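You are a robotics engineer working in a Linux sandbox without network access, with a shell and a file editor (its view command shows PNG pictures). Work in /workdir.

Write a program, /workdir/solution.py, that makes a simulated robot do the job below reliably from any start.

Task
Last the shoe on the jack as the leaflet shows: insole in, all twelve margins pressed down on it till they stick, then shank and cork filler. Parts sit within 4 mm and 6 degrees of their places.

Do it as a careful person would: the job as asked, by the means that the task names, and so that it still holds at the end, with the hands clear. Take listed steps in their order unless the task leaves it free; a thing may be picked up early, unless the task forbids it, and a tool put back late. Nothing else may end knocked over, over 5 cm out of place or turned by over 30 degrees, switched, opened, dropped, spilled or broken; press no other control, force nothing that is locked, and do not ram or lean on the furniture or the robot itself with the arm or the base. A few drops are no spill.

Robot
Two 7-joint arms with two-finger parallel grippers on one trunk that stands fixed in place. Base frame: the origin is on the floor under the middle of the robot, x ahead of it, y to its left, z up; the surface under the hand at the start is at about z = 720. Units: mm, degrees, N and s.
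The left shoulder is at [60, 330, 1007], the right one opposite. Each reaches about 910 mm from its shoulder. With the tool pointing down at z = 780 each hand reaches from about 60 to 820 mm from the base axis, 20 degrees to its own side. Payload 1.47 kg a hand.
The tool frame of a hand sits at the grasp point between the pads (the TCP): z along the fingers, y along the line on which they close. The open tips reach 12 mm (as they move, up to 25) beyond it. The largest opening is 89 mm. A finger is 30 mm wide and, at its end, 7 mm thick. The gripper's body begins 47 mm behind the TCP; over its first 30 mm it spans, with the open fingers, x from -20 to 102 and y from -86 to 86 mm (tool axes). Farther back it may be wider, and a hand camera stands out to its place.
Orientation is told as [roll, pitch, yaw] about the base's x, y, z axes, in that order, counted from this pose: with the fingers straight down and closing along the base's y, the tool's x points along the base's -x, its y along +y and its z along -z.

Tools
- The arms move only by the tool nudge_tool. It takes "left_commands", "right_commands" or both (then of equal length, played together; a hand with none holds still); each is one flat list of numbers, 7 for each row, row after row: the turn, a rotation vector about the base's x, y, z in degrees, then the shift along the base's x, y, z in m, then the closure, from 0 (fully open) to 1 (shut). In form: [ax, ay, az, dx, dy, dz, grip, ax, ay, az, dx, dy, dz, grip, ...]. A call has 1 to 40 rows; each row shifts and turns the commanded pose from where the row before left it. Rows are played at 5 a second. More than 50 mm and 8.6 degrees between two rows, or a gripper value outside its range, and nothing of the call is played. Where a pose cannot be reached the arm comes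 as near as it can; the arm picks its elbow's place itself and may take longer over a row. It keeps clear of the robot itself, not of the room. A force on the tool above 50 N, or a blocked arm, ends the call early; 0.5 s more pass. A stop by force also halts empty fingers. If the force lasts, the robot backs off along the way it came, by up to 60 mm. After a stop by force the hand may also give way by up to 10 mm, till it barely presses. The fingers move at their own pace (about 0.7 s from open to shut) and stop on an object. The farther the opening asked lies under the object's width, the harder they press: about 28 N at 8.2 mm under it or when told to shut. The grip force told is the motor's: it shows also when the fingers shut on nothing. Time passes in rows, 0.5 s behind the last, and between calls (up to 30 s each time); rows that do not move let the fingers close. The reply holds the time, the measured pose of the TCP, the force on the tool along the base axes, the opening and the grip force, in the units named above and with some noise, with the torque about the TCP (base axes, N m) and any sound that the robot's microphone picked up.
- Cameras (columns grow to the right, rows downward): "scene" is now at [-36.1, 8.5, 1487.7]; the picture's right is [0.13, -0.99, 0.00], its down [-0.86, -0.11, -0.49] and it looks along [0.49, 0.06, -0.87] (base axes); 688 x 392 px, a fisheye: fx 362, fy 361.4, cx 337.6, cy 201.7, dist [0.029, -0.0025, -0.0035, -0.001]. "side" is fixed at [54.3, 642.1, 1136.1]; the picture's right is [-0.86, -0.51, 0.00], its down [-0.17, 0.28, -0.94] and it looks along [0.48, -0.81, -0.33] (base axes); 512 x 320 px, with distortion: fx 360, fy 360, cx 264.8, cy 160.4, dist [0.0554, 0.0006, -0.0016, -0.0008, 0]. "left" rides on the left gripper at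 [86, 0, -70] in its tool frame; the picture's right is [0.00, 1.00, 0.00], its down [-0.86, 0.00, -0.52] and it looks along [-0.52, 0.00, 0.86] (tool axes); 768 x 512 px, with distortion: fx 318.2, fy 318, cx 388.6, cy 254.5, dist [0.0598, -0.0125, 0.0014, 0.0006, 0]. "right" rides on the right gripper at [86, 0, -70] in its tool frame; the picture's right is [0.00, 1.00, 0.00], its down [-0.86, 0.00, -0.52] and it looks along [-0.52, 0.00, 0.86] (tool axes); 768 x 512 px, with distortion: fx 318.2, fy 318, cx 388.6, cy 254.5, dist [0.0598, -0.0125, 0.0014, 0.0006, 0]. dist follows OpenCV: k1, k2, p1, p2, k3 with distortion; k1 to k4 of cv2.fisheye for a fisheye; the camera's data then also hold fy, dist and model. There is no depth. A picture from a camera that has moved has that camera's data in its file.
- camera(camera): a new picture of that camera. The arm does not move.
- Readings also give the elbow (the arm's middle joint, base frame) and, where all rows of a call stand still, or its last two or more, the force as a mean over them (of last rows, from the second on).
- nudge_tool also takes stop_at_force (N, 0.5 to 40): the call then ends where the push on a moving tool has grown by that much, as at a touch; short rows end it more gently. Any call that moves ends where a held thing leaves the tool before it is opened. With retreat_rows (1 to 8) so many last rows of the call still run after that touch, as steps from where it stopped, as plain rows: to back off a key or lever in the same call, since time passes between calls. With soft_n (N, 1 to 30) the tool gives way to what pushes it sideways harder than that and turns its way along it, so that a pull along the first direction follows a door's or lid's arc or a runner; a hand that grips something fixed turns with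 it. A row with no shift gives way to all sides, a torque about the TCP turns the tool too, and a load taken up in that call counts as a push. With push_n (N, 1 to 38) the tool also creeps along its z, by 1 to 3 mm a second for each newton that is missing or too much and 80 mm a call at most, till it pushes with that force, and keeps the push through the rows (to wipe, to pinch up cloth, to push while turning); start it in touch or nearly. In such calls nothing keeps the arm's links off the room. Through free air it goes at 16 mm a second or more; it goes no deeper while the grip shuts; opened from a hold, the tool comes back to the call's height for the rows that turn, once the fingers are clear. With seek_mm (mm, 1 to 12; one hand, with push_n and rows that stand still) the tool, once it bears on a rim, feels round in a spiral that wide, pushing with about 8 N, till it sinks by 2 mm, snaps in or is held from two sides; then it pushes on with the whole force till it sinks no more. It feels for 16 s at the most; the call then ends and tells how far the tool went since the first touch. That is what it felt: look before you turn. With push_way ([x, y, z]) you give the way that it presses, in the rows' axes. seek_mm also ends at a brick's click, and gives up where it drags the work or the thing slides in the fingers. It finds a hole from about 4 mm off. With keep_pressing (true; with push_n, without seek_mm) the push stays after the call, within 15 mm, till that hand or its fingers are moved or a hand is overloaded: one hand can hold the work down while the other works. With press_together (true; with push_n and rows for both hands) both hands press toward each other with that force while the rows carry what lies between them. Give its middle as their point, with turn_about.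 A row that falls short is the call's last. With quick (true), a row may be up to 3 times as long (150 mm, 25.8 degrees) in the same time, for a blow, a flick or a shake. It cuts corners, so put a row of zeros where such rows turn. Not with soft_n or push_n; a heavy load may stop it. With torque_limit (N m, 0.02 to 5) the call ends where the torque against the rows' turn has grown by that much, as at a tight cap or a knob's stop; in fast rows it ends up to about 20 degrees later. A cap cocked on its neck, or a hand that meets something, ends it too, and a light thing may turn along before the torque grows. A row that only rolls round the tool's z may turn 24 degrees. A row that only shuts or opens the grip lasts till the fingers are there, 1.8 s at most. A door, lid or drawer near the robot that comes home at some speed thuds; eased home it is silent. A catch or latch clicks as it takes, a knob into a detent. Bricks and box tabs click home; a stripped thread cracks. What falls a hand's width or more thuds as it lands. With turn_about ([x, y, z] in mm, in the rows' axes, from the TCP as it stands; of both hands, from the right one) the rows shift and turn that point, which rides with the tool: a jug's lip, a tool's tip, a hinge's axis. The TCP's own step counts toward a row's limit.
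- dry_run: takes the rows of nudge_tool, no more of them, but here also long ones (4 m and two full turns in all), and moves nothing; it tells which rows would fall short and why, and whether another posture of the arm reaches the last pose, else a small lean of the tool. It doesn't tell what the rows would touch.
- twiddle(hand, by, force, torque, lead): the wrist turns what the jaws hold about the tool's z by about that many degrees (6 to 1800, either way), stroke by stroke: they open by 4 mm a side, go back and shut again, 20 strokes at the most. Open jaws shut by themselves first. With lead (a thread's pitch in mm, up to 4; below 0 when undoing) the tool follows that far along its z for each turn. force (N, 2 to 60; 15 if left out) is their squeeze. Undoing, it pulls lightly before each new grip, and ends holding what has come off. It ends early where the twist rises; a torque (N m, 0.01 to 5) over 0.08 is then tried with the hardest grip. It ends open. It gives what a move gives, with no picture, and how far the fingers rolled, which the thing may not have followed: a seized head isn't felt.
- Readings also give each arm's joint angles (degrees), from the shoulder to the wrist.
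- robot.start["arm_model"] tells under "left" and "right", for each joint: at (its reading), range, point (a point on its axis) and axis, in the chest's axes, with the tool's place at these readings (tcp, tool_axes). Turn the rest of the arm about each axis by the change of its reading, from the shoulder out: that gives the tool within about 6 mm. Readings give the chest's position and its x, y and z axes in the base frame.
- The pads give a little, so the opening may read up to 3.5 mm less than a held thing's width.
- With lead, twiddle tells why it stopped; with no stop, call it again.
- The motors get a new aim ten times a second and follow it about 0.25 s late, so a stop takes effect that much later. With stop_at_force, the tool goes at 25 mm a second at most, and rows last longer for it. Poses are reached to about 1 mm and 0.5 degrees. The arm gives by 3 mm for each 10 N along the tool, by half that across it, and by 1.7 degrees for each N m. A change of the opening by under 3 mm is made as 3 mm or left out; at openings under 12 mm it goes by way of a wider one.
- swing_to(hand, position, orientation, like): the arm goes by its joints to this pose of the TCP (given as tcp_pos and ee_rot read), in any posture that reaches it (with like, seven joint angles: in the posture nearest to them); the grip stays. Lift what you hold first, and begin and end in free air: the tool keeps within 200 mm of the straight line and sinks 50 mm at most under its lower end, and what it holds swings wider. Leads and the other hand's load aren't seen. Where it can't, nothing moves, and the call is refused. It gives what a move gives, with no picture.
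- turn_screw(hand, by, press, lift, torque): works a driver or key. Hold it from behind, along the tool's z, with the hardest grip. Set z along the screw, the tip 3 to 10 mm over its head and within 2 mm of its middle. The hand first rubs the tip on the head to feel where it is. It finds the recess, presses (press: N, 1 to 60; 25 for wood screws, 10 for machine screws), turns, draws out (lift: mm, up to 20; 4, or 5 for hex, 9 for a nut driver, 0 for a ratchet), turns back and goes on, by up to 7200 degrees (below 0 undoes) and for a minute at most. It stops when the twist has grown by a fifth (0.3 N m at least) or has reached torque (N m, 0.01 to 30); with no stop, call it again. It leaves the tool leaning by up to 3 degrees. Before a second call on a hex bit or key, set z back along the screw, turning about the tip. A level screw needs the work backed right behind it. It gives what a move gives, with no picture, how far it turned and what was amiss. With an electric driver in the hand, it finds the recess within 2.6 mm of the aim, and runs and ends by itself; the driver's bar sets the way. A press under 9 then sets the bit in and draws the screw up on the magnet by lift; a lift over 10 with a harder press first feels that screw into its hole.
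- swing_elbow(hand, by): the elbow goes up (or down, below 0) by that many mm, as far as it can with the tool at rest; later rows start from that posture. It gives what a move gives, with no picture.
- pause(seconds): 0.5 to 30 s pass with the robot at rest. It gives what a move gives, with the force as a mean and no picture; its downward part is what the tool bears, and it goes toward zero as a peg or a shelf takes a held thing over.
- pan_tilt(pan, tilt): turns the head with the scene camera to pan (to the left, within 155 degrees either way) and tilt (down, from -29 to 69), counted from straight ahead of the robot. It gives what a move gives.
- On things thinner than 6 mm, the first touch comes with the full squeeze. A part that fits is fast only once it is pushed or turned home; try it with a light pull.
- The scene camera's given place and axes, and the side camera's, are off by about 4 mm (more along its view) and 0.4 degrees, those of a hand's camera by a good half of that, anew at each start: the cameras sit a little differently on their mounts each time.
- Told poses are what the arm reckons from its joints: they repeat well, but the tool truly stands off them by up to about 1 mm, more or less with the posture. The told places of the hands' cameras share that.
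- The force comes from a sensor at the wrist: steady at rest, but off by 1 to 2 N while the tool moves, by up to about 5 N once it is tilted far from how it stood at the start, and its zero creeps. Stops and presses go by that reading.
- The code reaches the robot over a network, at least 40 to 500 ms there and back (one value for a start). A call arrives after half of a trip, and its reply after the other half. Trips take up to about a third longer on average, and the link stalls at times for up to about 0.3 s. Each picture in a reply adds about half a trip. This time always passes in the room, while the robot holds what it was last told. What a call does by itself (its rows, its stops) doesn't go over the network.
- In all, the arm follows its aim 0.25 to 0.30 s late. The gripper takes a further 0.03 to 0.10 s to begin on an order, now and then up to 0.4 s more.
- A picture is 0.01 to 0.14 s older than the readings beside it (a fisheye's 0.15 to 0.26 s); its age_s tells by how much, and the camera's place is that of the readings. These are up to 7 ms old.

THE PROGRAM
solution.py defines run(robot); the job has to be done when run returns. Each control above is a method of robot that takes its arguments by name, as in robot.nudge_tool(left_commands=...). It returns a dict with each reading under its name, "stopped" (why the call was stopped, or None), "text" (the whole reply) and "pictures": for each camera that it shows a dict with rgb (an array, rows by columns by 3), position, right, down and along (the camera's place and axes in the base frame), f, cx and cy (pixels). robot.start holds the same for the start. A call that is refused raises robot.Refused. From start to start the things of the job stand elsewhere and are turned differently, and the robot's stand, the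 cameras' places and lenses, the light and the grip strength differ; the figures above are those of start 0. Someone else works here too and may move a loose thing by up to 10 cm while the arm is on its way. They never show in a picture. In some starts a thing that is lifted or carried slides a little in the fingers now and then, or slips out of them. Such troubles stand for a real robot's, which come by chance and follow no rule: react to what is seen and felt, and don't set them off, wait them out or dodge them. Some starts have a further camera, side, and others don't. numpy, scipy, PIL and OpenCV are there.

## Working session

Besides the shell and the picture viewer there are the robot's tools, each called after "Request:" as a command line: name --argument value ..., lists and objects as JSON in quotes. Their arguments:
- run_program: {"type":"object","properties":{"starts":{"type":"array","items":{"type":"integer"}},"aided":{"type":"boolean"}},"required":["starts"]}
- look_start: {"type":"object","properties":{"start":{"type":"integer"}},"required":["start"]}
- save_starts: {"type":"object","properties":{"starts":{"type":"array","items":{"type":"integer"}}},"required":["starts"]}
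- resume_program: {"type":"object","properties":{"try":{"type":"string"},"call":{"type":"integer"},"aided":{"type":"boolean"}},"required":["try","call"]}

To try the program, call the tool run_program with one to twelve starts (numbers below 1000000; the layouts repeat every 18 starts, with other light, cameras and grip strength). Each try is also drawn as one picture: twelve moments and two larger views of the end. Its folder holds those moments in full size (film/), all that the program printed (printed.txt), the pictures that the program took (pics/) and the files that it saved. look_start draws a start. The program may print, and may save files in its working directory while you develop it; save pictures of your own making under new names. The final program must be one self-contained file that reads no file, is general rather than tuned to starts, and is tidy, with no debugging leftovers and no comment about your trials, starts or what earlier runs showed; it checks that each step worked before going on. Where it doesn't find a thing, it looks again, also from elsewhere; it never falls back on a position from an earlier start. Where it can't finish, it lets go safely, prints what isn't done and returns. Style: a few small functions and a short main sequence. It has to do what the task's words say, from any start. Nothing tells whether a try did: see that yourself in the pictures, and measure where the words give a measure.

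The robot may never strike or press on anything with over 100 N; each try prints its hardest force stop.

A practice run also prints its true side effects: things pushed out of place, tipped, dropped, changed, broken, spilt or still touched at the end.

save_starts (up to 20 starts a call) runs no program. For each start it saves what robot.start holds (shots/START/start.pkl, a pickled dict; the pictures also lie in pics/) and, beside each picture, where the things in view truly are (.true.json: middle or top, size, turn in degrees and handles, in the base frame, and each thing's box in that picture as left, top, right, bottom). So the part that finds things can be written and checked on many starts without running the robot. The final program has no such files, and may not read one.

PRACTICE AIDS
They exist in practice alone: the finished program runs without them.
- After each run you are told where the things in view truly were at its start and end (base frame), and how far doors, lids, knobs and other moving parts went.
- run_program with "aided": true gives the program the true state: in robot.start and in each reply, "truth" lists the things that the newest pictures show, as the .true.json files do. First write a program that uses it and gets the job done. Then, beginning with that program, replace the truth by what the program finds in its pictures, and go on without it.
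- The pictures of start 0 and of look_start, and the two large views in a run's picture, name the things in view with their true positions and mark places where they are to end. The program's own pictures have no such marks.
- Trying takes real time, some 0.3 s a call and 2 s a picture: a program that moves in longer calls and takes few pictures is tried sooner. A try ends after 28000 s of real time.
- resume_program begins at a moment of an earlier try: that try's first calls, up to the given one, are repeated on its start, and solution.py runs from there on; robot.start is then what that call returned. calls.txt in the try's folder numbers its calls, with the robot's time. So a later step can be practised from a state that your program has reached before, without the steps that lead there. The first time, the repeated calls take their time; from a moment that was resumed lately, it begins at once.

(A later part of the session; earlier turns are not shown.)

Request:
run_program --starts '[110016,110017,110018,110019,110020,110021,110022,110023,110024]'

```text
start 110016: the program ran to its end; ended at 407 s after 232 calls; force stops 0; side effects: none; picture: runs/064_start110016/film.png
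truly, at the start (base frame, mm): riveted insole board middle [416.0, 131.0, 754.0], turned -17.0 degrees; wooden shank middle [392.0, -185.0, 752.0], turned 19.0 degrees; cork filler middle [531.0, -137.0, 752.0], turned 19.0 degrees; jack shoe inner quarter margin middle [379.0, 9.0, 847.0], turned to 102.0 degrees (shut 0.0, open 102.0); jack shoe inner heel corner margin middle [334.0, 6.0, 847.0], turned to 102.0 degrees (shut 0.0, open 102.0); jack shoe inner waist margin middle [443.0, 8.0, 848.0], turned to 102.0 degrees (shut 0.0, open 102.0); jack shoe outer waist margin middle [443.0, -65.0, 847.0], turned to 102.0 degrees (shut 0.0, open 102.0); jack shoe outer quarter margin middle [378.0, -61.0, 846.0], turned to 102.0 degrees (shut 0.0, open 102.0); jack shoe heel back margin middle [316.0, -25.0, 847.0], turned to 102.0 degrees (shut 0.0, open 102.0); jack shoe outer heel corner margin middle [334.0, -55.0, 847.0], turned to 102.0 degrees (shut 0.0, open 102.0); jack shoe outer ball margin middle [514.0, -74.0, 848.0], turned to 102.0 degrees (shut 0.0, open 102.0); jack shoe inner ball margin middle [512.0, 22.0, 849.0], turned to 102.0 degrees (shut 0.0, open 102.0); jack shoe outer toe margin middle [575.0, -58.0, 847.0], turned to 102.0 degrees (shut 0.0, open 102.0); jack shoe inner toe margin middle [575.0, 14.0, 847.0], turned to 102.0 degrees (shut 0.0, open 102.0); filler rest middle [468.0, -159.0, 735.0], turned 19.0 degrees; insole rest middle [416.0, 131.0, 735.0], turned -17.0 degrees
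truly, at the end (base frame, mm): riveted insole board middle [462.0, -24.0, 838.0], turned 0.0 degrees; wooden shank middle [425.0, -26.0, 839.0], turned 0.0 degrees; cork filler middle [534.0, -24.0, 839.0], turned 0.0 degrees; jack shoe outer quarter margin middle [379.0, -48.0, 839.0], turned to 0.5 degrees (shut 0.0, open 102.0); jack shoe outer heel corner margin middle [341.0, -43.0, 839.0], turned to 0.5 degrees (shut 0.0, open 102.0); jack shoe outer waist margin middle [444.0, -52.0, 839.0], turned to 0.5 degrees (shut 0.0, open 102.0); jack shoe heel back margin middle [330.0, -25.0, 839.0], turned to 0.5 degrees (shut 0.0, open 102.0); filler rest middle [467.0, -165.0, 735.0], turned 18.0 degrees; insole rest middle [416.0, 131.0, 735.0], turned -17.0 degrees; jack shoe inner heel corner margin middle [341.0, -7.0, 839.0], turned to 0.5 degrees (shut 0.0, open 102.0); jack shoe outer ball margin middle [514.0, -59.0, 839.0], turned to 0.6 degrees (shut 0.0, open 102.0); jack shoe inner quarter margin middle [378.0, -4.0, 839.0], turned to 0.5 degrees (shut 0.0, open 102.0); jack shoe inner waist margin middle [444.0, -7.0, 839.0], turned to 0.5 degrees (shut 0.0, open 102.0); lasted black shoe middle [565.0, 590.0, 786.0], turned -90.0 degrees; jack shoe outer toe margin middle [570.0, -47.0, 839.0], turned to 0.5 degrees (shut 0.0, open 102.0); jack shoe inner ball margin middle [515.0, 7.0, 839.0], turned to 0.5 degrees (shut 0.0, open 102.0)
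truly, parts that move: jack shoe inner quarter margin turns from 0 (shut) to 102 (open) degrees: 102 at the start, -0 to 102 on the way, 0.5 at the end; jack shoe inner heel corner margin turns from 0 (shut) to 102 (open) degrees: 102 at the start, -0 to 102 on the way, 0.5 at the end; jack shoe inner waist margin turns from 0 (shut) to 102 (open) degrees: 102 at the start, -0 to 115.7 on the way, 0.5 at the end; jack shoe outer waist margin turns from 0 (shut) to 102 (open) degrees: 102 at the start, -0 to 115 on the way, 0.5 at the end; jack shoe outer quarter margin turns from 0 (shut) to 102 (open) degrees: 102 at the start, -0 to 102 on the way, 0.5 at the end; jack shoe heel back margin turns from 0 (shut) to 102 (open) degrees: 102 at the start, -0 to 102 on the way, 0.5 at the end; jack shoe outer heel corner margin turns from 0 (shut) to 102 (open) degrees: 102 at the start, -0 to 102 on the way, 0.5 at the end; jack shoe outer ball margin turns from 0 (shut) to 102 (open) degrees: 102 at the start, -0 to 102 on the way, 0.6 at the end

start 110017: the program ran to its end; ended at 443 s after 216 calls; force stops 0; side effects: none; picture: runs/064_start110017/film.png
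truly, at the start (base frame, mm): riveted insole board middle [428.0, 123.0, 754.0], turned 16.0 degrees; wooden shank middle [321.0, -200.0, 752.0], turned 16.0 degrees; cork filler middle [463.0, -161.0, 752.0], turned 16.0 degrees; jack shoe inner waist margin middle [393.0, 8.0, 848.0], turned to 102.0 degrees (shut 0.0, open 102.0); jack shoe inner quarter margin middle [329.0, 9.0, 847.0], turned to 102.0 degrees (shut 0.0, open 102.0); jack shoe inner ball margin middle [462.0, 22.0, 849.0], turned to 102.0 degrees (shut 0.0, open 102.0); jack shoe inner heel corner margin middle [284.0, 6.0, 847.0], turned to 102.0 degrees (shut 0.0, open 102.0); jack shoe outer waist margin middle [393.0, -65.0, 847.0], turned to 102.0 degrees (shut 0.0, open 102.0); jack shoe outer quarter margin middle [328.0, -61.0, 846.0], turned to 102.0 degrees (shut 0.0, open 102.0); jack shoe inner toe margin middle [525.0, 14.0, 847.0], turned to 102.0 degrees (shut 0.0, open 102.0); jack shoe heel back margin middle [266.0, -25.0, 847.0], turned to 102.0 degrees (shut 0.0, open 102.0); jack shoe outer ball margin middle [464.0, -74.0, 848.0], turned to 102.0 degrees (shut 0.0, open 102.0); jack shoe outer heel corner margin middle [284.0, -55.0, 847.0], turned to 102.0 degrees (shut 0.0, open 102.0); jack shoe outer toe margin middle [525.0, -58.0, 847.0], turned to 102.0 degrees (shut 0.0, open 102.0); jack shoe toe tip margin middle [558.0, -22.0, 846.0], turned to 102.0 degrees (shut 0.0, open 102.0); filler rest middle [398.0, -178.0, 735.0], turned 16.0 degrees
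truly, at the end (base frame, mm): riveted insole board middle [413.0, -24.0, 838.0], turned 0.0 degrees; wooden shank middle [376.0, -27.0, 839.0], turned 0.0 degrees; cork filler middle [485.0, -25.0, 839.0], turned -1.0 degrees; jack shoe outer quarter margin middle [329.0, -48.0, 839.0], turned to 0.5 degrees (shut 0.0, open 102.0); filler rest middle [398.0, -178.0, 735.0], turned 16.0 degrees; jack shoe outer waist margin middle [394.0, -52.0, 839.0], turned to 0.5 degrees (shut 0.0, open 102.0); jack shoe outer heel corner margin middle [291.0, -43.0, 839.0], turned to 0.5 degrees (shut 0.0, open 102.0); jack shoe outer ball margin middle [464.0, -59.0, 839.0], turned to 0.5 degrees (shut 0.0, open 102.0); jack shoe heel back margin middle [280.0, -25.0, 839.0], turned to 0.5 degrees (shut 0.0, open 102.0); lasted black shoe middle [515.0, 590.0, 786.0], turned -90.0 degrees; jack shoe inner heel corner margin middle [291.0, -7.0, 839.0], turned to 0.5 degrees (shut 0.0, open 102.0); insole rest middle [428.0, 123.0, 735.0], turned 16.0 degrees; jack shoe inner quarter margin middle [328.0, -4.0, 839.0], turned to 0.5 degrees (shut 0.0, open 102.0); jack shoe inner waist margin middle [394.0, -7.0, 839.0], turned to 0.5 degrees (shut 0.0, open 102.0); jack shoe outer toe margin middle [520.0, -47.0, 839.0], turned to 0.5 degrees (shut 0.0, open 102.0); jack shoe inner ball margin middle [465.0, 7.0, 839.0], turned to 0.5 degrees (shut 0.0, open 102.0)
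truly, parts that move: jack shoe inner waist margin turns from 0 (shut) to 102 (open) degrees: 102 at the start, -0 to 112.2 on the way, 0.5 at the end; jack shoe inner quarter margin turns from 0 (shut) to 102 (open) degrees: 102 at the start, -0 to 102 on the way, 0.5 at the end; jack shoe inner ball margin turns from 0 (shut) to 102 (open) degrees: 102 at the start, -0 to 102 on the way, 0.5 at the end; jack shoe inner heel corner margin turns from 0 (shut) to 102 (open) degrees: 102 at the start, -0 to 102 on the way, 0.5 at the end; jack shoe outer waist margin turns from 0 (shut) to 102 (open) degrees: 102 at the start, -0 to 104.5 on the way, 0.5 at the end; jack shoe outer quarter margin turns from 0 (shut) to 102 (open) degrees: 102 at the start, -0 to 102 on the way, 0.5 at the end; jack shoe inner toe margin turns from 0 (shut) to 102 (open) degrees: 102 at the start, -0 to 102 on the way, 0.5 at the end; jack shoe heel back margin turns from 0 (shut) to 102 (open) degrees: 102 at the start, -0 to 102 on the way, 0.5 at the end

start 110018: the program ran to its end; ended at 382 s after 232 calls; force stops 0; side effects: none; picture: runs/064_start110018/film.png
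truly, at the start (base frame, mm): riveted insole board middle [376.0, 118.0, 754.0], turned 16.0 degrees; wooden shank middle [309.0, -188.0, 752.0], turned 0.0 degrees; cork filler middle [456.0, -189.0, 752.0], turned 0.0 degrees; jack shoe inner ball margin middle [462.0, -28.0, 849.0], turned to 102.0 degrees (shut 0.0, open 102.0); jack shoe inner toe margin middle [525.0, -36.0, 847.0], turned to 102.0 degrees (shut 0.0, open 102.0); jack shoe inner waist margin middle [393.0, -42.0, 848.0], turned to 102.0 degrees (shut 0.0, open 102.0); jack shoe inner quarter margin middle [329.0, -41.0, 847.0], turned to 102.0 degrees (shut 0.0, open 102.0); jack shoe toe tip margin middle [558.0, -72.0, 846.0], turned to 102.0 degrees (shut 0.0, open 102.0); jack shoe outer toe margin middle [525.0, -108.0, 847.0], turned to 102.0 degrees (shut 0.0, open 102.0); jack shoe outer ball margin middle [464.0, -124.0, 848.0], turned to 102.0 degrees (shut 0.0, open 102.0); jack shoe outer waist margin middle [393.0, -115.0, 847.0], turned to 102.0 degrees (shut 0.0, open 102.0); jack shoe inner heel corner margin middle [284.0, -44.0, 847.0], turned to 102.0 degrees (shut 0.0, open 102.0); jack shoe outer quarter margin middle [329.0, -111.0, 846.0], turned to 102.0 degrees (shut 0.0, open 102.0); jack shoe heel back margin middle [266.0, -75.0, 847.0], turned to 102.0 degrees (shut 0.0, open 102.0); jack shoe outer heel corner margin middle [284.0, -105.0, 847.0], turned to 102.0 degrees (shut 0.0, open 102.0); insole rest middle [375.0, 119.0, 735.0], turned 16.0 degrees
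truly, at the end (base frame, mm): riveted insole board middle [413.0, -75.0, 838.0], turned -1.0 degrees; wooden shank middle [377.0, -77.0, 839.0], turned -1.0 degrees; cork filler middle [485.0, -74.0, 840.0], turned 0.0 degrees; jack shoe outer quarter margin middle [329.0, -98.0, 839.0], turned to 0.5 degrees (shut 0.0, open 102.0); jack shoe outer waist margin middle [394.0, -102.0, 839.0], turned to 0.5 degrees (shut 0.0, open 102.0); jack shoe outer heel corner margin middle [291.0, -93.0, 839.0], turned to 0.5 degrees (shut 0.0, open 102.0); jack shoe outer ball margin middle [464.0, -109.0, 839.0], turned to 0.5 degrees (shut 0.0, open 102.0); jack shoe heel back margin middle [280.0, -75.0, 839.0], turned to 0.5 degrees (shut 0.0, open 102.0); filler rest middle [392.0, -199.0, 735.0], turned 0.0 degrees; jack shoe inner heel corner margin middle [291.0, -57.0, 839.0], turned to 0.5 degrees (shut 0.0, open 102.0); jack shoe inner quarter margin middle [328.0, -54.0, 839.0], turned to 0.5 degrees (shut 0.0, open 102.0); jack shoe inner waist margin middle [394.0, -57.0, 839.0], turned to 0.5 degrees (shut 0.0, open 102.0); lasted black shoe middle [515.0, 540.0, 786.0], turned -90.0 degrees; jack shoe outer toe margin middle [520.0, -97.0, 839.0], turned to 0.5 degrees (shut 0.0, open 102.0); jack shoe inner ball margin middle [465.0, -43.0, 839.0], turned to 0.5 degrees (shut 0.0, open 102.0); insole rest middle [375.0, 119.0, 735.0], turned 16.0 degrees
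truly, parts that move: jack shoe inner ball margin turns from 0 (shut) to 102 (open) degrees: 102 at the start, -0 to 102 on the way, 0.5 at the end; jack shoe inner toe margin turns from 0 (shut) to 102 (open) degrees: 102 at the start, -0 to 102 on the way, 0.5 at the end; jack shoe inner waist margin turns from 0 (shut) to 102 (open) degrees: 102 at the start, -0 to 116 on the way, 0.5 at the end; jack shoe inner quarter margin turns from 0 (shut) to 102 (open) degrees: 102 at the start, -0 to 102 on the way, 0.5 at the end; jack shoe toe tip margin turns from 0 (shut) to 102 (open) degrees: 102 at the start, -0 to 102 on the way, 0.5 at the end; jack shoe outer toe margin turns from 0 (shut) to 102 (open) degrees: 102 at the start, -0 to 102 on the way, 0.5 at the end; jack shoe outer ball margin turns from 0 (shut) to 102 (open) degrees: 102 at the start, -0 to 102 on the way, 0.5 at the end; jack shoe outer waist margin turns from 0 (shut) to 102 (open) degrees: 102 at the start, -0 to 113.1 on the way, 0.5 at the end

start 110019: the program ran to its end; ended at 360 s after 218 calls; force stops 0; side effects: none; picture: runs/064_start110019/film.png
truly, at the start (base frame, mm): riveted insole board middle [388.0, 123.0, 754.0], turned -12.0 degrees; wooden shank middle [390.0, -208.0, 752.0], turned -20.0 degrees; cork filler middle [527.0, -260.0, 752.0], turned -20.0 degrees; jack shoe inner toe margin middle [525.0, -36.0, 847.0], turned to 102.0 degrees (shut 0.0, open 102.0); jack shoe inner ball margin middle [462.0, -28.0, 849.0], turned to 102.0 degrees (shut 0.0, open 102.0); jack shoe toe tip margin middle [558.0, -72.0, 846.0], turned to 102.0 degrees (shut 0.0, open 102.0); jack shoe inner waist margin middle [393.0, -42.0, 848.0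], turned to 102.0 degrees (shut 0.0, open 102.0); jack shoe outer ball margin middle [464.0, -124.0, 848.0], turned to 102.0 degrees (shut 0.0, open 102.0); jack shoe outer toe margin middle [525.0, -108.0, 847.0], turned to 102.0 degrees (shut 0.0, open 102.0); jack shoe outer waist margin middle [393.0, -115.0, 847.0], turned to 102.0 degrees (shut 0.0, open 102.0); filler rest middle [464.0, -236.0, 735.0], turned -20.0 degrees; jack shoe inner quarter margin middle [329.0, -41.0, 847.0], turned to 102.0 degrees (shut 0.0, open 102.0); jack shoe outer quarter margin middle [329.0, -111.0, 846.0], turned to 102.0 degrees (shut 0.0, open 102.0); jack shoe outer heel corner margin middle [284.0, -105.0, 847.0], turned to 102.0 degrees (shut 0.0, open 102.0); jack shoe inner heel corner margin middle [284.0, -44.0, 847.0], turned to 102.0 degrees (shut 0.0, open 102.0); insole rest middle [388.0, 124.0, 735.0], turned -12.0 degrees
truly, at the end (base frame, mm): riveted insole board middle [413.0, -75.0, 838.0], turned -1.0 degrees; wooden shank middle [376.0, -77.0, 839.0], turned -1.0 degrees; cork filler middle [486.0, -76.0, 839.0], turned 1.0 degrees; jack shoe outer quarter margin middle [329.0, -98.0, 839.0], turned to 0.5 degrees (shut 0.0, open 102.0); jack shoe outer waist margin middle [394.0, -102.0, 839.0], turned to 0.5 degrees (shut 0.0, open 102.0); jack shoe outer heel corner margin middle [291.0, -93.0, 839.0], turned to 0.5 degrees (shut 0.0, open 102.0); jack shoe outer ball margin middle [464.0, -109.0, 839.0], turned to 0.5 degrees (shut 0.0, open 102.0); jack shoe heel back margin middle [280.0, -75.0, 839.0], turned to 0.5 degrees (shut 0.0, open 102.0); jack shoe inner heel corner margin middle [291.0, -57.0, 839.0], turned to 0.5 degrees (shut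 0.0, open 102.0); jack shoe inner quarter margin middle [328.0, -54.0, 839.0], turned to 0.5 degrees (shut 0.0, open 102.0); filler rest middle [464.0, -236.0, 735.0], turned -21.0 degrees; jack shoe inner waist margin middle [394.0, -57.0, 839.0], turned to 0.5 degrees (shut 0.0, open 102.0); lasted black shoe middle [515.0, 540.0, 786.0], turned -90.0 degrees; jack shoe outer toe margin middle [520.0, -97.0, 839.0], turned to 0.5 degrees (shut 0.0, open 102.0); jack shoe inner ball margin middle [465.0, -43.0, 839.0], turned to 0.5 degrees (shut 0.0, open 102.0); insole rest middle [388.0, 123.0, 735.0], turned -12.0 degrees
truly, parts that move: jack shoe inner toe margin turns from 0 (shut) to 102 (open) degrees: 102 at the start, -0 to 102 on the way, 0.6 at the end; jack shoe inner ball margin turns from 0 (shut) to 102 (open) degrees: 102 at the start, -0 to 102 on the way, 0.5 at the end; jack shoe toe tip margin turns from 0 (shut) to 102 (open) degrees: 102 at the start, -0 to 102 on the way, 0.5 at the end; jack shoe inner waist margin turns from 0 (shut) to 102 (open) degrees: 102 at the start, -0 to 114.2 on the way, 0.5 at the end; jack shoe outer ball margin turns from 0 (shut) to 102 (open) degrees: 102 at the start, -0 to 102 on the way, 0.5 at the end; jack shoe outer toe margin turns from 0 (shut) to 102 (open) degrees: 102 at the start, -0 to 102 on the way, 0.5 at the end; jack shoe outer waist margin turns from 0 (shut) to 102 (open) degrees: 102 at the start, -0 to 115.2 on the way, 0.5 at the end; jack shoe inner quarter margin turns from 0 (shut) to 102 (open) degrees: 102 at the start, -0 to 102 on the way, 0.5 at the end

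start 110020: the program ran to its end; ended at 526 s after 258 calls; force stops 0; side effects: none; picture: runs/064_start110020/film.png
truly, at the start (base frame, mm): riveted insole board middle [496.0, 140.0, 754.0], turned 27.0 degrees; wooden shank middle [529.0, -76.0, 752.0], turned -21.0 degrees; cork filler middle [666.0, -129.0, 752.0], turned -21.0 degrees; jack shoe outer heel corner margin middle [434.0, -5.0, 847.0], turned to 102.0 degrees (shut 0.0, open 102.0); jack shoe inner heel corner margin middle [434.0, 56.0, 847.0], turned to 102.0 degrees (shut 0.0, open 102.0); jack shoe outer quarter margin middle [478.0, -11.0, 846.0], turned to 102.0 degrees (shut 0.0, open 102.0); jack shoe heel back margin middle [416.0, 25.0, 847.0], turned to 102.0 degrees (shut 0.0, open 102.0); jack shoe inner quarter margin middle [479.0, 59.0, 847.0], turned to 102.0 degrees (shut 0.0, open 102.0); jack shoe outer waist margin middle [543.0, -15.0, 847.0], turned to 102.0 degrees (shut 0.0, open 102.0); jack shoe inner waist margin middle [543.0, 57.0, 848.0], turned to 102.0 degrees (shut 0.0, open 102.0); jack shoe outer ball margin middle [614.0, -24.0, 848.0], turned to 102.0 degrees (shut 0.0, open 102.0); jack shoe inner ball margin middle [612.0, 72.0, 849.0], turned to 102.0 degrees (shut 0.0, open 102.0); insole rest middle [496.0, 141.0, 735.0], turned 27.0 degrees; jack shoe outer toe margin middle [675.0, -9.0, 847.0], turned to 102.0 degrees (shut 0.0, open 102.0); filler rest middle [603.0, -105.0, 735.0], turned -21.0 degrees; jack shoe inner toe margin middle [675.0, 64.0, 847.0], turned to 102.0 degrees (shut 0.0, open 102.0)
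truly, at the end (base frame, mm): riveted insole board middle [563.0, 24.0, 838.0], turned -1.0 degrees; wooden shank middle [526.0, 23.0, 839.0], turned -1.0 degrees; cork filler middle [634.0, 26.0, 840.0], turned 0.0 degrees; jack shoe inner heel corner margin middle [441.0, 43.0, 839.0], turned to 0.5 degrees (shut 0.0, open 102.0); jack shoe inner quarter margin middle [478.0, 46.0, 839.0], turned to 0.5 degrees (shut 0.0, open 102.0); jack shoe heel back margin middle [430.0, 25.0, 839.0], turned to 0.5 degrees (shut 0.0, open 102.0); jack shoe outer heel corner margin middle [441.0, 7.0, 839.0], turned to 0.5 degrees (shut 0.0, open 102.0); insole rest middle [496.0, 141.0, 735.0], turned 27.0 degrees; jack shoe inner waist margin middle [544.0, 43.0, 839.0], turned to 0.5 degrees (shut 0.0, open 102.0); jack shoe outer quarter margin middle [479.0, 1.0, 839.0], turned to 0.5 degrees (shut 0.0, open 102.0)
truly, parts that move: jack shoe outer heel corner margin turns from 0 (shut) to 102 (open) degrees: 102 at the start, -0 to 102 on the way, 0.5 at the end; jack shoe inner heel corner margin turns from 0 (shut) to 102 (open) degrees: 102 at the start, -0 to 102 on the way, 0.5 at the end; jack shoe outer quarter margin turns from 0 (shut) to 102 (open) degrees: 102 at the start, -0 to 102 on the way, 0.5 at the end; jack shoe heel back margin turns from 0 (shut) to 102 (open) degrees: 102 at the start, -0 to 102 on the way, 0.5 at the end; jack shoe inner quarter margin turns from 0 (shut) to 102 (open) degrees: 102 at the start, -0 to 102 on the way, 0.5 at the end; jack shoe outer waist margin turns from 0 (shut) to 102 (open) degrees: 102 at the start, -0 to 106.2 on the way, 0.5 at the end; jack shoe inner waist margin turns from 0 (shut) to 102 (open) degrees: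 102 at the start, -0 to 105.3 on the way, 0.5 at the end; jack shoe outer ball margin turns from 0 (shut) to 102 (open) degrees: 102 at the start, -0 to 102 on the way, 0.5 at the end

start 110021: the program ran to its end; ended at 528 s after 279 calls; force stops 0; side effects: none; picture: runs/064_start110021/film.png
truly, at the start (base frame, mm): riveted insole board middle [466.0, 224.0, 754.0], turned -22.0 degrees; wooden shank middle [323.0, 6.0, 752.0], turned -28.0 degrees; cork filler middle [452.0, -63.0, 752.0], turned -28.0 degrees; jack shoe inner waist margin middle [443.0, 107.0, 848.0], turned to 102.0 degrees (shut 0.0, open 102.0); jack shoe inner quarter margin middle [379.0, 109.0, 847.0], turned to 102.0 degrees (shut 0.0, open 102.0); jack shoe inner ball margin middle [512.0, 122.0, 849.0], turned to 102.0 degrees (shut 0.0, open 102.0); jack shoe inner heel corner margin middle [334.0, 106.0, 847.0], turned to 102.0 degrees (shut 0.0, open 102.0); jack shoe outer waist margin middle [443.0, 35.0, 847.0], turned to 102.0 degrees (shut 0.0, open 102.0); jack shoe outer ball margin middle [514.0, 26.0, 848.0], turned to 102.0 degrees (shut 0.0, open 102.0); jack shoe heel back margin middle [316.0, 75.0, 847.0], turned to 102.0 degrees (shut 0.0, open 102.0); jack shoe outer quarter margin middle [378.0, 39.0, 846.0], turned to 102.0 degrees (shut 0.0, open 102.0); jack shoe outer heel corner margin middle [334.0, 45.0, 847.0], turned to 102.0 degrees (shut 0.0, open 102.0); jack shoe inner toe margin middle [575.0, 114.0, 847.0], turned to 102.0 degrees (shut 0.0, open 102.0); jack shoe outer toe margin middle [575.0, 41.0, 847.0], turned to 102.0 degrees (shut 0.0, open 102.0); jack shoe toe tip margin middle [608.0, 78.0, 846.0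], turned to 102.0 degrees (shut 0.0, open 102.0); insole rest middle [466.0, 224.0, 735.0], turned -22.0 degrees
truly, at the end (base frame, mm): riveted insole board middle [464.0, 75.0, 838.0], turned -1.0 degrees; wooden shank middle [427.0, 73.0, 839.0], turned 0.0 degrees; cork filler middle [535.0, 76.0, 840.0], turned 0.0 degrees; jack shoe inner heel corner margin middle [341.0, 93.0, 839.0], turned to 0.5 degrees (shut 0.0, open 102.0); jack shoe inner quarter margin middle [378.0, 96.0, 839.0], turned to 0.5 degrees (shut 0.0, open 102.0); jack shoe heel back margin middle [330.0, 75.0, 839.0], turned to 0.5 degrees (shut 0.0, open 102.0); jack shoe inner waist margin middle [444.0, 93.0, 839.0], turned to 0.5 degrees (shut 0.0, open 102.0); jack shoe outer heel corner margin middle [341.0, 57.0, 839.0], turned to 0.5 degrees (shut 0.0, open 102.0); jack shoe outer quarter margin middle [379.0, 51.0, 839.0], turned to 0.5 degrees (shut 0.0, open 102.0); insole rest middle [466.0, 224.0, 735.0], turned -22.0 degrees; jack shoe inner ball margin middle [515.0, 107.0, 839.0], turned to 0.5 degrees (shut 0.0, open 102.0); jack shoe outer waist margin middle [444.0, 48.0, 839.0], turned to 0.5 degrees (shut 0.0, open 102.0); jack shoe inner toe margin middle [570.0, 102.0, 839.0], turned to 0.5 degrees (shut 0.0, open 102.0); jack shoe outer ball margin middle [514.0, 40.0, 839.0], turned to 0.5 degrees (shut 0.0, open 102.0); jack shoe toe tip margin middle [596.0, 78.0, 839.0], turned to 0.5 degrees (shut 0.0, open 102.0); jack shoe outer toe margin middle [570.0, 53.0, 839.0], turned to 0.5 degrees (shut 0.0, open 102.0)
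truly, parts that move: jack shoe inner waist margin turns from 0 (shut) to 102 (open) degrees: 102 at the start, -0 to 112.9 on the way, 0.5 at the end; jack shoe inner quarter margin turns from 0 (shut) to 102 (open) degrees: 102 at the start, -0 to 102 on the way, 0.5 at the end; jack shoe inner ball margin turns from 0 (shut) to 102 (open) degrees: 102 at the start, -0 to 102 on the way, 0.5 at the end; jack shoe inner heel corner margin turns from 0 (shut) to 102 (open) degrees: 102 at the start, -0 to 102 on the way, 0.5 at the end; jack shoe outer waist margin turns from 0 (shut) to 102 (open) degrees: 102 at the start, -0 to 115.3 on the way, 0.5 at the end; jack shoe outer ball margin turns from 0 (shut) to 102 (open) degrees: 102 at the start, -0 to 102 on the way, 0.5 at the end; jack shoe heel back margin turns from 0 (shut) to 102 (open) degrees: 102 at the start, -0 to 102 on the way, 0.5 at the end; jack shoe outer quarter margin turns from 0 (shut) to 102 (open) degrees: 102 at the start, -0 to 102 on the way, 0.5 at the end

start 110022: the program ran to its end; ended at 401 s after 241 calls; force stops 0; side effects: none; picture: runs/064_start110022/film.png
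truly, at the start (base frame, mm): riveted insole board middle [417.0, 139.0, 754.0], turned -27.0 degrees; wooden shank middle [350.0, -152.0, 752.0], turned 4.0 degrees; cork filler middle [496.0, -141.0, 752.0], turned 4.0 degrees; jack shoe inner ball margin middle [462.0, 22.0, 849.0], turned to 102.0 degrees (shut 0.0, open 102.0); jack shoe inner waist margin middle [393.0, 8.0, 848.0], turned to 102.0 degrees (shut 0.0, open 102.0); jack shoe inner toe margin middle [525.0, 14.0, 847.0], turned to 102.0 degrees (shut 0.0, open 102.0); jack shoe inner quarter margin middle [329.0, 9.0, 847.0], turned to 102.0 degrees (shut 0.0, open 102.0); jack shoe outer ball margin middle [464.0, -74.0, 848.0], turned to 102.0 degrees (shut 0.0, open 102.0); jack shoe outer waist margin middle [393.0, -65.0, 847.0], turned to 102.0 degrees (shut 0.0, open 102.0); jack shoe outer quarter margin middle [328.0, -61.0, 846.0], turned to 102.0 degrees (shut 0.0, open 102.0); jack shoe toe tip margin middle [558.0, -22.0, 846.0], turned to 102.0 degrees (shut 0.0, open 102.0); jack shoe inner heel corner margin middle [284.0, 6.0, 847.0], turned to 102.0 degrees (shut 0.0, open 102.0); jack shoe outer toe margin middle [525.0, -58.0, 847.0], turned to 102.0 degrees (shut 0.0, open 102.0); jack shoe outer heel corner margin middle [284.0, -55.0, 847.0], turned to 102.0 degrees (shut 0.0, open 102.0); insole rest middle [418.0, 139.0, 735.0], turned -27.0 degrees; jack shoe heel back margin middle [266.0, -25.0, 847.0], turned to 102.0 degrees (shut 0.0, open 102.0)
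truly, at the end (base frame, mm): riveted insole board middle [411.0, -24.0, 838.0], turned -1.0 degrees; wooden shank middle [373.0, -27.0, 839.0], turned -1.0 degrees; cork filler middle [485.0, -25.0, 839.0], turned 0.0 degrees; jack shoe outer quarter margin middle [329.0, -48.0, 839.0], turned to 0.5 degrees (shut 0.0, open 102.0); jack shoe outer waist margin middle [394.0, -52.0, 839.0], turned to 0.5 degrees (shut 0.0, open 102.0); jack shoe outer heel corner margin middle [291.0, -43.0, 839.0], turned to 0.5 degrees (shut 0.0, open 102.0); jack shoe outer ball margin middle [464.0, -59.0, 839.0], turned to 0.5 degrees (shut 0.0, open 102.0); filler rest middle [431.0, -154.0, 735.0], turned 6.0 degrees; jack shoe heel back margin middle [280.0, -25.0, 839.0], turned to 0.5 degrees (shut 0.0, open 102.0); insole rest middle [418.0, 139.0, 735.0], turned -27.0 degrees; lasted black shoe middle [515.0, 590.0, 786.0], turned -90.0 degrees; jack shoe inner heel corner margin middle [291.0, -7.0, 839.0], turned to 0.5 degrees (shut 0.0, open 102.0); jack shoe inner quarter margin middle [328.0, -4.0, 839.0], turned to 0.5 degrees (shut 0.0, open 102.0); jack shoe inner waist margin middle [394.0, -7.0, 839.0], turned to 0.5 degrees (shut 0.0, open 102.0); jack shoe outer toe margin middle [520.0, -47.0, 839.0], turned to 0.5 degrees (shut 0.0, open 102.0); jack shoe inner ball margin middle [465.0, 7.0, 839.0], turned to 0.5 degrees (shut 0.0, open 102.0)
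truly, parts that move: jack shoe inner ball margin turns from 0 (shut) to 102 (open) degrees: 102 at the start, -0 to 102 on the way, 0.5 at the end; jack shoe inner waist margin turns from 0 (shut) to 102 (open) degrees: 102 at the start, -0 to 115.9 on the way, 0.5 at the end; jack shoe inner toe margin turns from 0 (shut) to 102 (open) degrees: 102 at the start, -0 to 102 on the way, 0.5 at the end; jack shoe inner quarter margin turns from 0 (shut) to 102 (open) degrees: 102 at the start, -0 to 102 on the way, 0.5 at the end; jack shoe outer ball margin turns from 0 (shut) to 102 (open) degrees: 102 at the start, -0 to 102 on the way, 0.5 at the end; jack shoe outer waist margin turns from 0 (shut) to 102 (open) degrees: 102 at the start, -0 to 116.6 on the way, 0.5 at the end; jack shoe outer quarter margin turns from 0 (shut) to 102 (open) degrees: 102 at the start, -0 to 102 on the way, 0.5 at the end; jack shoe toe tip margin turns from 0 (shut) to 102 (open) degrees: 102 at the start, -0 to 102 on the way, 0.5 at the end

start 110023: the program ran to its end; ended at 398 s after 247 calls; force stops 0; side effects: none; picture: runs/064_start110023/film.png
truly, at the start (base frame, mm): riveted insole board middle [731.0, 107.0, 754.0], turned -30.0 degrees; wooden shank middle [475.0, -101.0, 752.0], turned -16.0 degrees; cork filler middle [616.0, -143.0, 752.0], turned -16.0 degrees; jack shoe outer waist margin middle [585.0, -41.0, 847.0], turned to 102.0 degrees (shut 0.0, open 102.0); jack shoe outer ball margin middle [629.0, -98.0, 848.0], turned to 102.0 degrees (shut 0.0, open 102.0); jack shoe outer quarter margin middle [543.0, 7.0, 846.0], turned to 102.0 degrees (shut 0.0, open 102.0); jack shoe outer heel corner margin middle [515.0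, 43.0, 847.0], turned to 102.0 degrees (shut 0.0, open 102.0); jack shoe outer toe margin middle [684.0, -130.0, 847.0], turned to 102.0 degrees (shut 0.0, open 102.0); jack shoe heel back margin middle [524.0, 77.0, 847.0], turned to 102.0 degrees (shut 0.0, open 102.0); jack shoe inner waist margin middle [637.0, 10.0, 848.0], turned to 102.0 degrees (shut 0.0, open 102.0); filler rest middle [552.0, -124.0, 735.0], turned -16.0 degrees; jack shoe inner quarter margin middle [593.0, 57.0, 847.0], turned to 102.0 degrees (shut 0.0, open 102.0); jack shoe inner heel corner margin middle [558.0, 86.0, 847.0], turned to 102.0 degrees (shut 0.0, open 102.0); jack shoe toe tip margin middle [732.0, -128.0, 846.0], turned to 102.0 degrees (shut 0.0, open 102.0); jack shoe inner ball margin middle [696.0, -29.0, 849.0], turned to 102.0 degrees (shut 0.0, open 102.0); jack shoe inner toe margin middle [735.0, -79.0, 847.0], turned to 102.0 degrees (shut 0.0, open 102.0)
truly, at the end (base frame, mm): riveted insole board middle [627.0, -27.0, 838.0], turned -45.0 degrees; wooden shank middle [599.0, -2.0, 839.0], turned -45.0 degrees; cork filler middle [677.0, -78.0, 839.0], turned -45.0 degrees; jack shoe heel back margin middle [534.0, 67.0, 839.0], turned to 0.5 degrees (shut 0.0, open 102.0); jack shoe inner heel corner margin middle [554.0, 72.0, 839.0], turned to 0.6 degrees (shut 0.0, open 102.0); jack shoe outer heel corner margin middle [528.0, 46.0, 839.0], turned to 0.5 degrees (shut 0.0, open 102.0); filler rest middle [535.0, -141.0, 735.0], turned -14.0 degrees
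truly, parts that move: jack shoe outer waist margin turns from 0 (shut) to 102 (open) degrees: 102 at the start, -0 to 102 on the way, 0.5 at the end; jack shoe outer ball margin turns from 0 (shut) to 102 (open) degrees: 102 at the start, -0 to 102 on the way, 0.5 at the end; jack shoe outer quarter margin turns from 0 (shut) to 102 (open) degrees: 102 at the start, -0 to 102 on the way, 0.5 at the end; jack shoe outer heel corner margin turns from 0 (shut) to 102 (open) degrees: 102 at the start, -0 to 102 on the way, 0.5 at the end; jack shoe outer toe margin turns from 0 (shut) to 102 (open) degrees: 102 at the start, -0 to 102 on the way, 0.5 at the end; jack shoe heel back margin turns from 0 (shut) to 102 (open) degrees: 102 at the start, -0 to 102 on the way, 0.5 at the end; jack shoe inner waist margin turns from 0 (shut) to 102 (open) degrees: 102 at the start, -0 to 102 on the way, 0.5 at the end; jack shoe inner quarter margin turns from 0 (shut) to 102 (open) degrees: 102 at the start, -0 to 102 on the way, 0.5 at the end

start 110024: the program ran to its end; ended at 387 s after 217 calls; force stops 0; side effects: none; picture: runs/064_start110024/film.png
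truly, at the start (base frame, mm): riveted insole board middle [458.0, 168.0, 754.0], turned -10.0 degrees; wooden shank middle [414.0, -150.0, 752.0], turned -25.0 degrees; cork filler middle [547.0, -213.0, 752.0], turned -25.0 degrees; jack shoe outer quarter margin middle [428.0, -61.0, 846.0], turned to 102.0 degrees (shut 0.0, open 102.0); jack shoe outer heel corner margin middle [384.0, -55.0, 847.0], turned to 102.0 degrees (shut 0.0, open 102.0); jack shoe outer waist margin middle [493.0, -65.0, 847.0], turned to 102.0 degrees (shut 0.0, open 102.0); jack shoe heel back margin middle [366.0, -25.0, 847.0], turned to 102.0 degrees (shut 0.0, open 102.0); jack shoe outer ball margin middle [564.0, -74.0, 848.0], turned to 102.0 degrees (shut 0.0, open 102.0); jack shoe inner heel corner margin middle [384.0, 6.0, 847.0], turned to 102.0 degrees (shut 0.0, open 102.0); jack shoe inner quarter margin middle [429.0, 9.0, 847.0], turned to 102.0 degrees (shut 0.0, open 102.0); jack shoe inner waist margin middle [493.0, 8.0, 848.0], turned to 102.0 degrees (shut 0.0, open 102.0); filler rest middle [486.0, -184.0, 735.0], turned -25.0 degrees; jack shoe outer toe margin middle [625.0, -58.0, 847.0], turned to 102.0 degrees (shut 0.0, open 102.0); jack shoe inner ball margin middle [562.0, 22.0, 849.0], turned to 102.0 degrees (shut 0.0, open 102.0); jack shoe toe tip margin middle [658.0, -22.0, 846.0], turned to 102.0 degrees (shut 0.0, open 102.0); jack shoe inner toe margin middle [625.0, 14.0, 847.0], turned to 102.0 degrees (shut 0.0, open 102.0)
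truly, at the end (base frame, mm): riveted insole board middle [513.0, -25.0, 838.0], turned -1.0 degrees; wooden shank middle [476.0, -27.0, 839.0], turned -1.0 degrees; cork filler middle [585.0, -25.0, 839.0], turned 1.0 degrees; jack shoe outer heel corner margin middle [391.0, -43.0, 839.0], turned to 0.6 degrees (shut 0.0, open 102.0); jack shoe outer quarter margin middle [429.0, -48.0, 839.0], turned to 0.5 degrees (shut 0.0, open 102.0); jack shoe heel back margin middle [380.0, -25.0, 839.0], turned to 0.5 degrees (shut 0.0, open 102.0); insole rest middle [458.0, 169.0, 735.0], turned -10.0 degrees; filler rest middle [486.0, -184.0, 735.0], turned -25.0 degrees; jack shoe outer waist margin middle [494.0, -52.0, 839.0], turned to 0.5 degrees (shut 0.0, open 102.0); jack shoe inner heel corner margin middle [391.0, -7.0, 839.0], turned to 0.5 degrees (shut 0.0, open 102.0); jack shoe inner quarter margin middle [428.0, -4.0, 839.0], turned to 0.5 degrees (shut 0.0, open 102.0); jack shoe outer ball margin middle [564.0, -59.0, 839.0], turned to 0.5 degrees (shut 0.0, open 102.0); jack shoe inner waist margin middle [494.0, -7.0, 839.0], turned to 0.5 degrees (shut 0.0, open 102.0)
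truly, parts that move: jack shoe outer quarter margin turns from 0 (shut) to 102 (open) degrees: 102 at the start, -0 to 102 on the way, 0.5 at the end; jack shoe outer heel corner margin turns from 0 (shut) to 102 (open) degrees: 102 at the start, -0 to 102 on the way, 0.6 at the end; jack shoe outer waist margin turns from 0 (shut) to 102 (open) degrees: 102 at the start, -0 to 116 on the way, 0.5 at the end; jack shoe heel back margin turns from 0 (shut) to 102 (open) degrees: 102 at the start, -0 to 102 on the way, 0.5 at the end; jack shoe outer ball margin turns from 0 (shut) to 102 (open) degrees: 102 at the start, -0 to 102 on the way, 0.5 at the end; jack shoe inner heel corner margin turns from 0 (shut) to 102 (open) degrees: 102 at the start, -0 to 102 on the way, 0.5 at the end; jack shoe inner quarter margin turns from 0 (shut) to 102 (open) degrees: 102 at the start, -0 to 102 on the way, 0.5 at the end; jack shoe inner waist margin turns from 0 (shut) to 102 (open) degrees: 102 at the start, -0 to 115 on the way, 0.5 at the end
```

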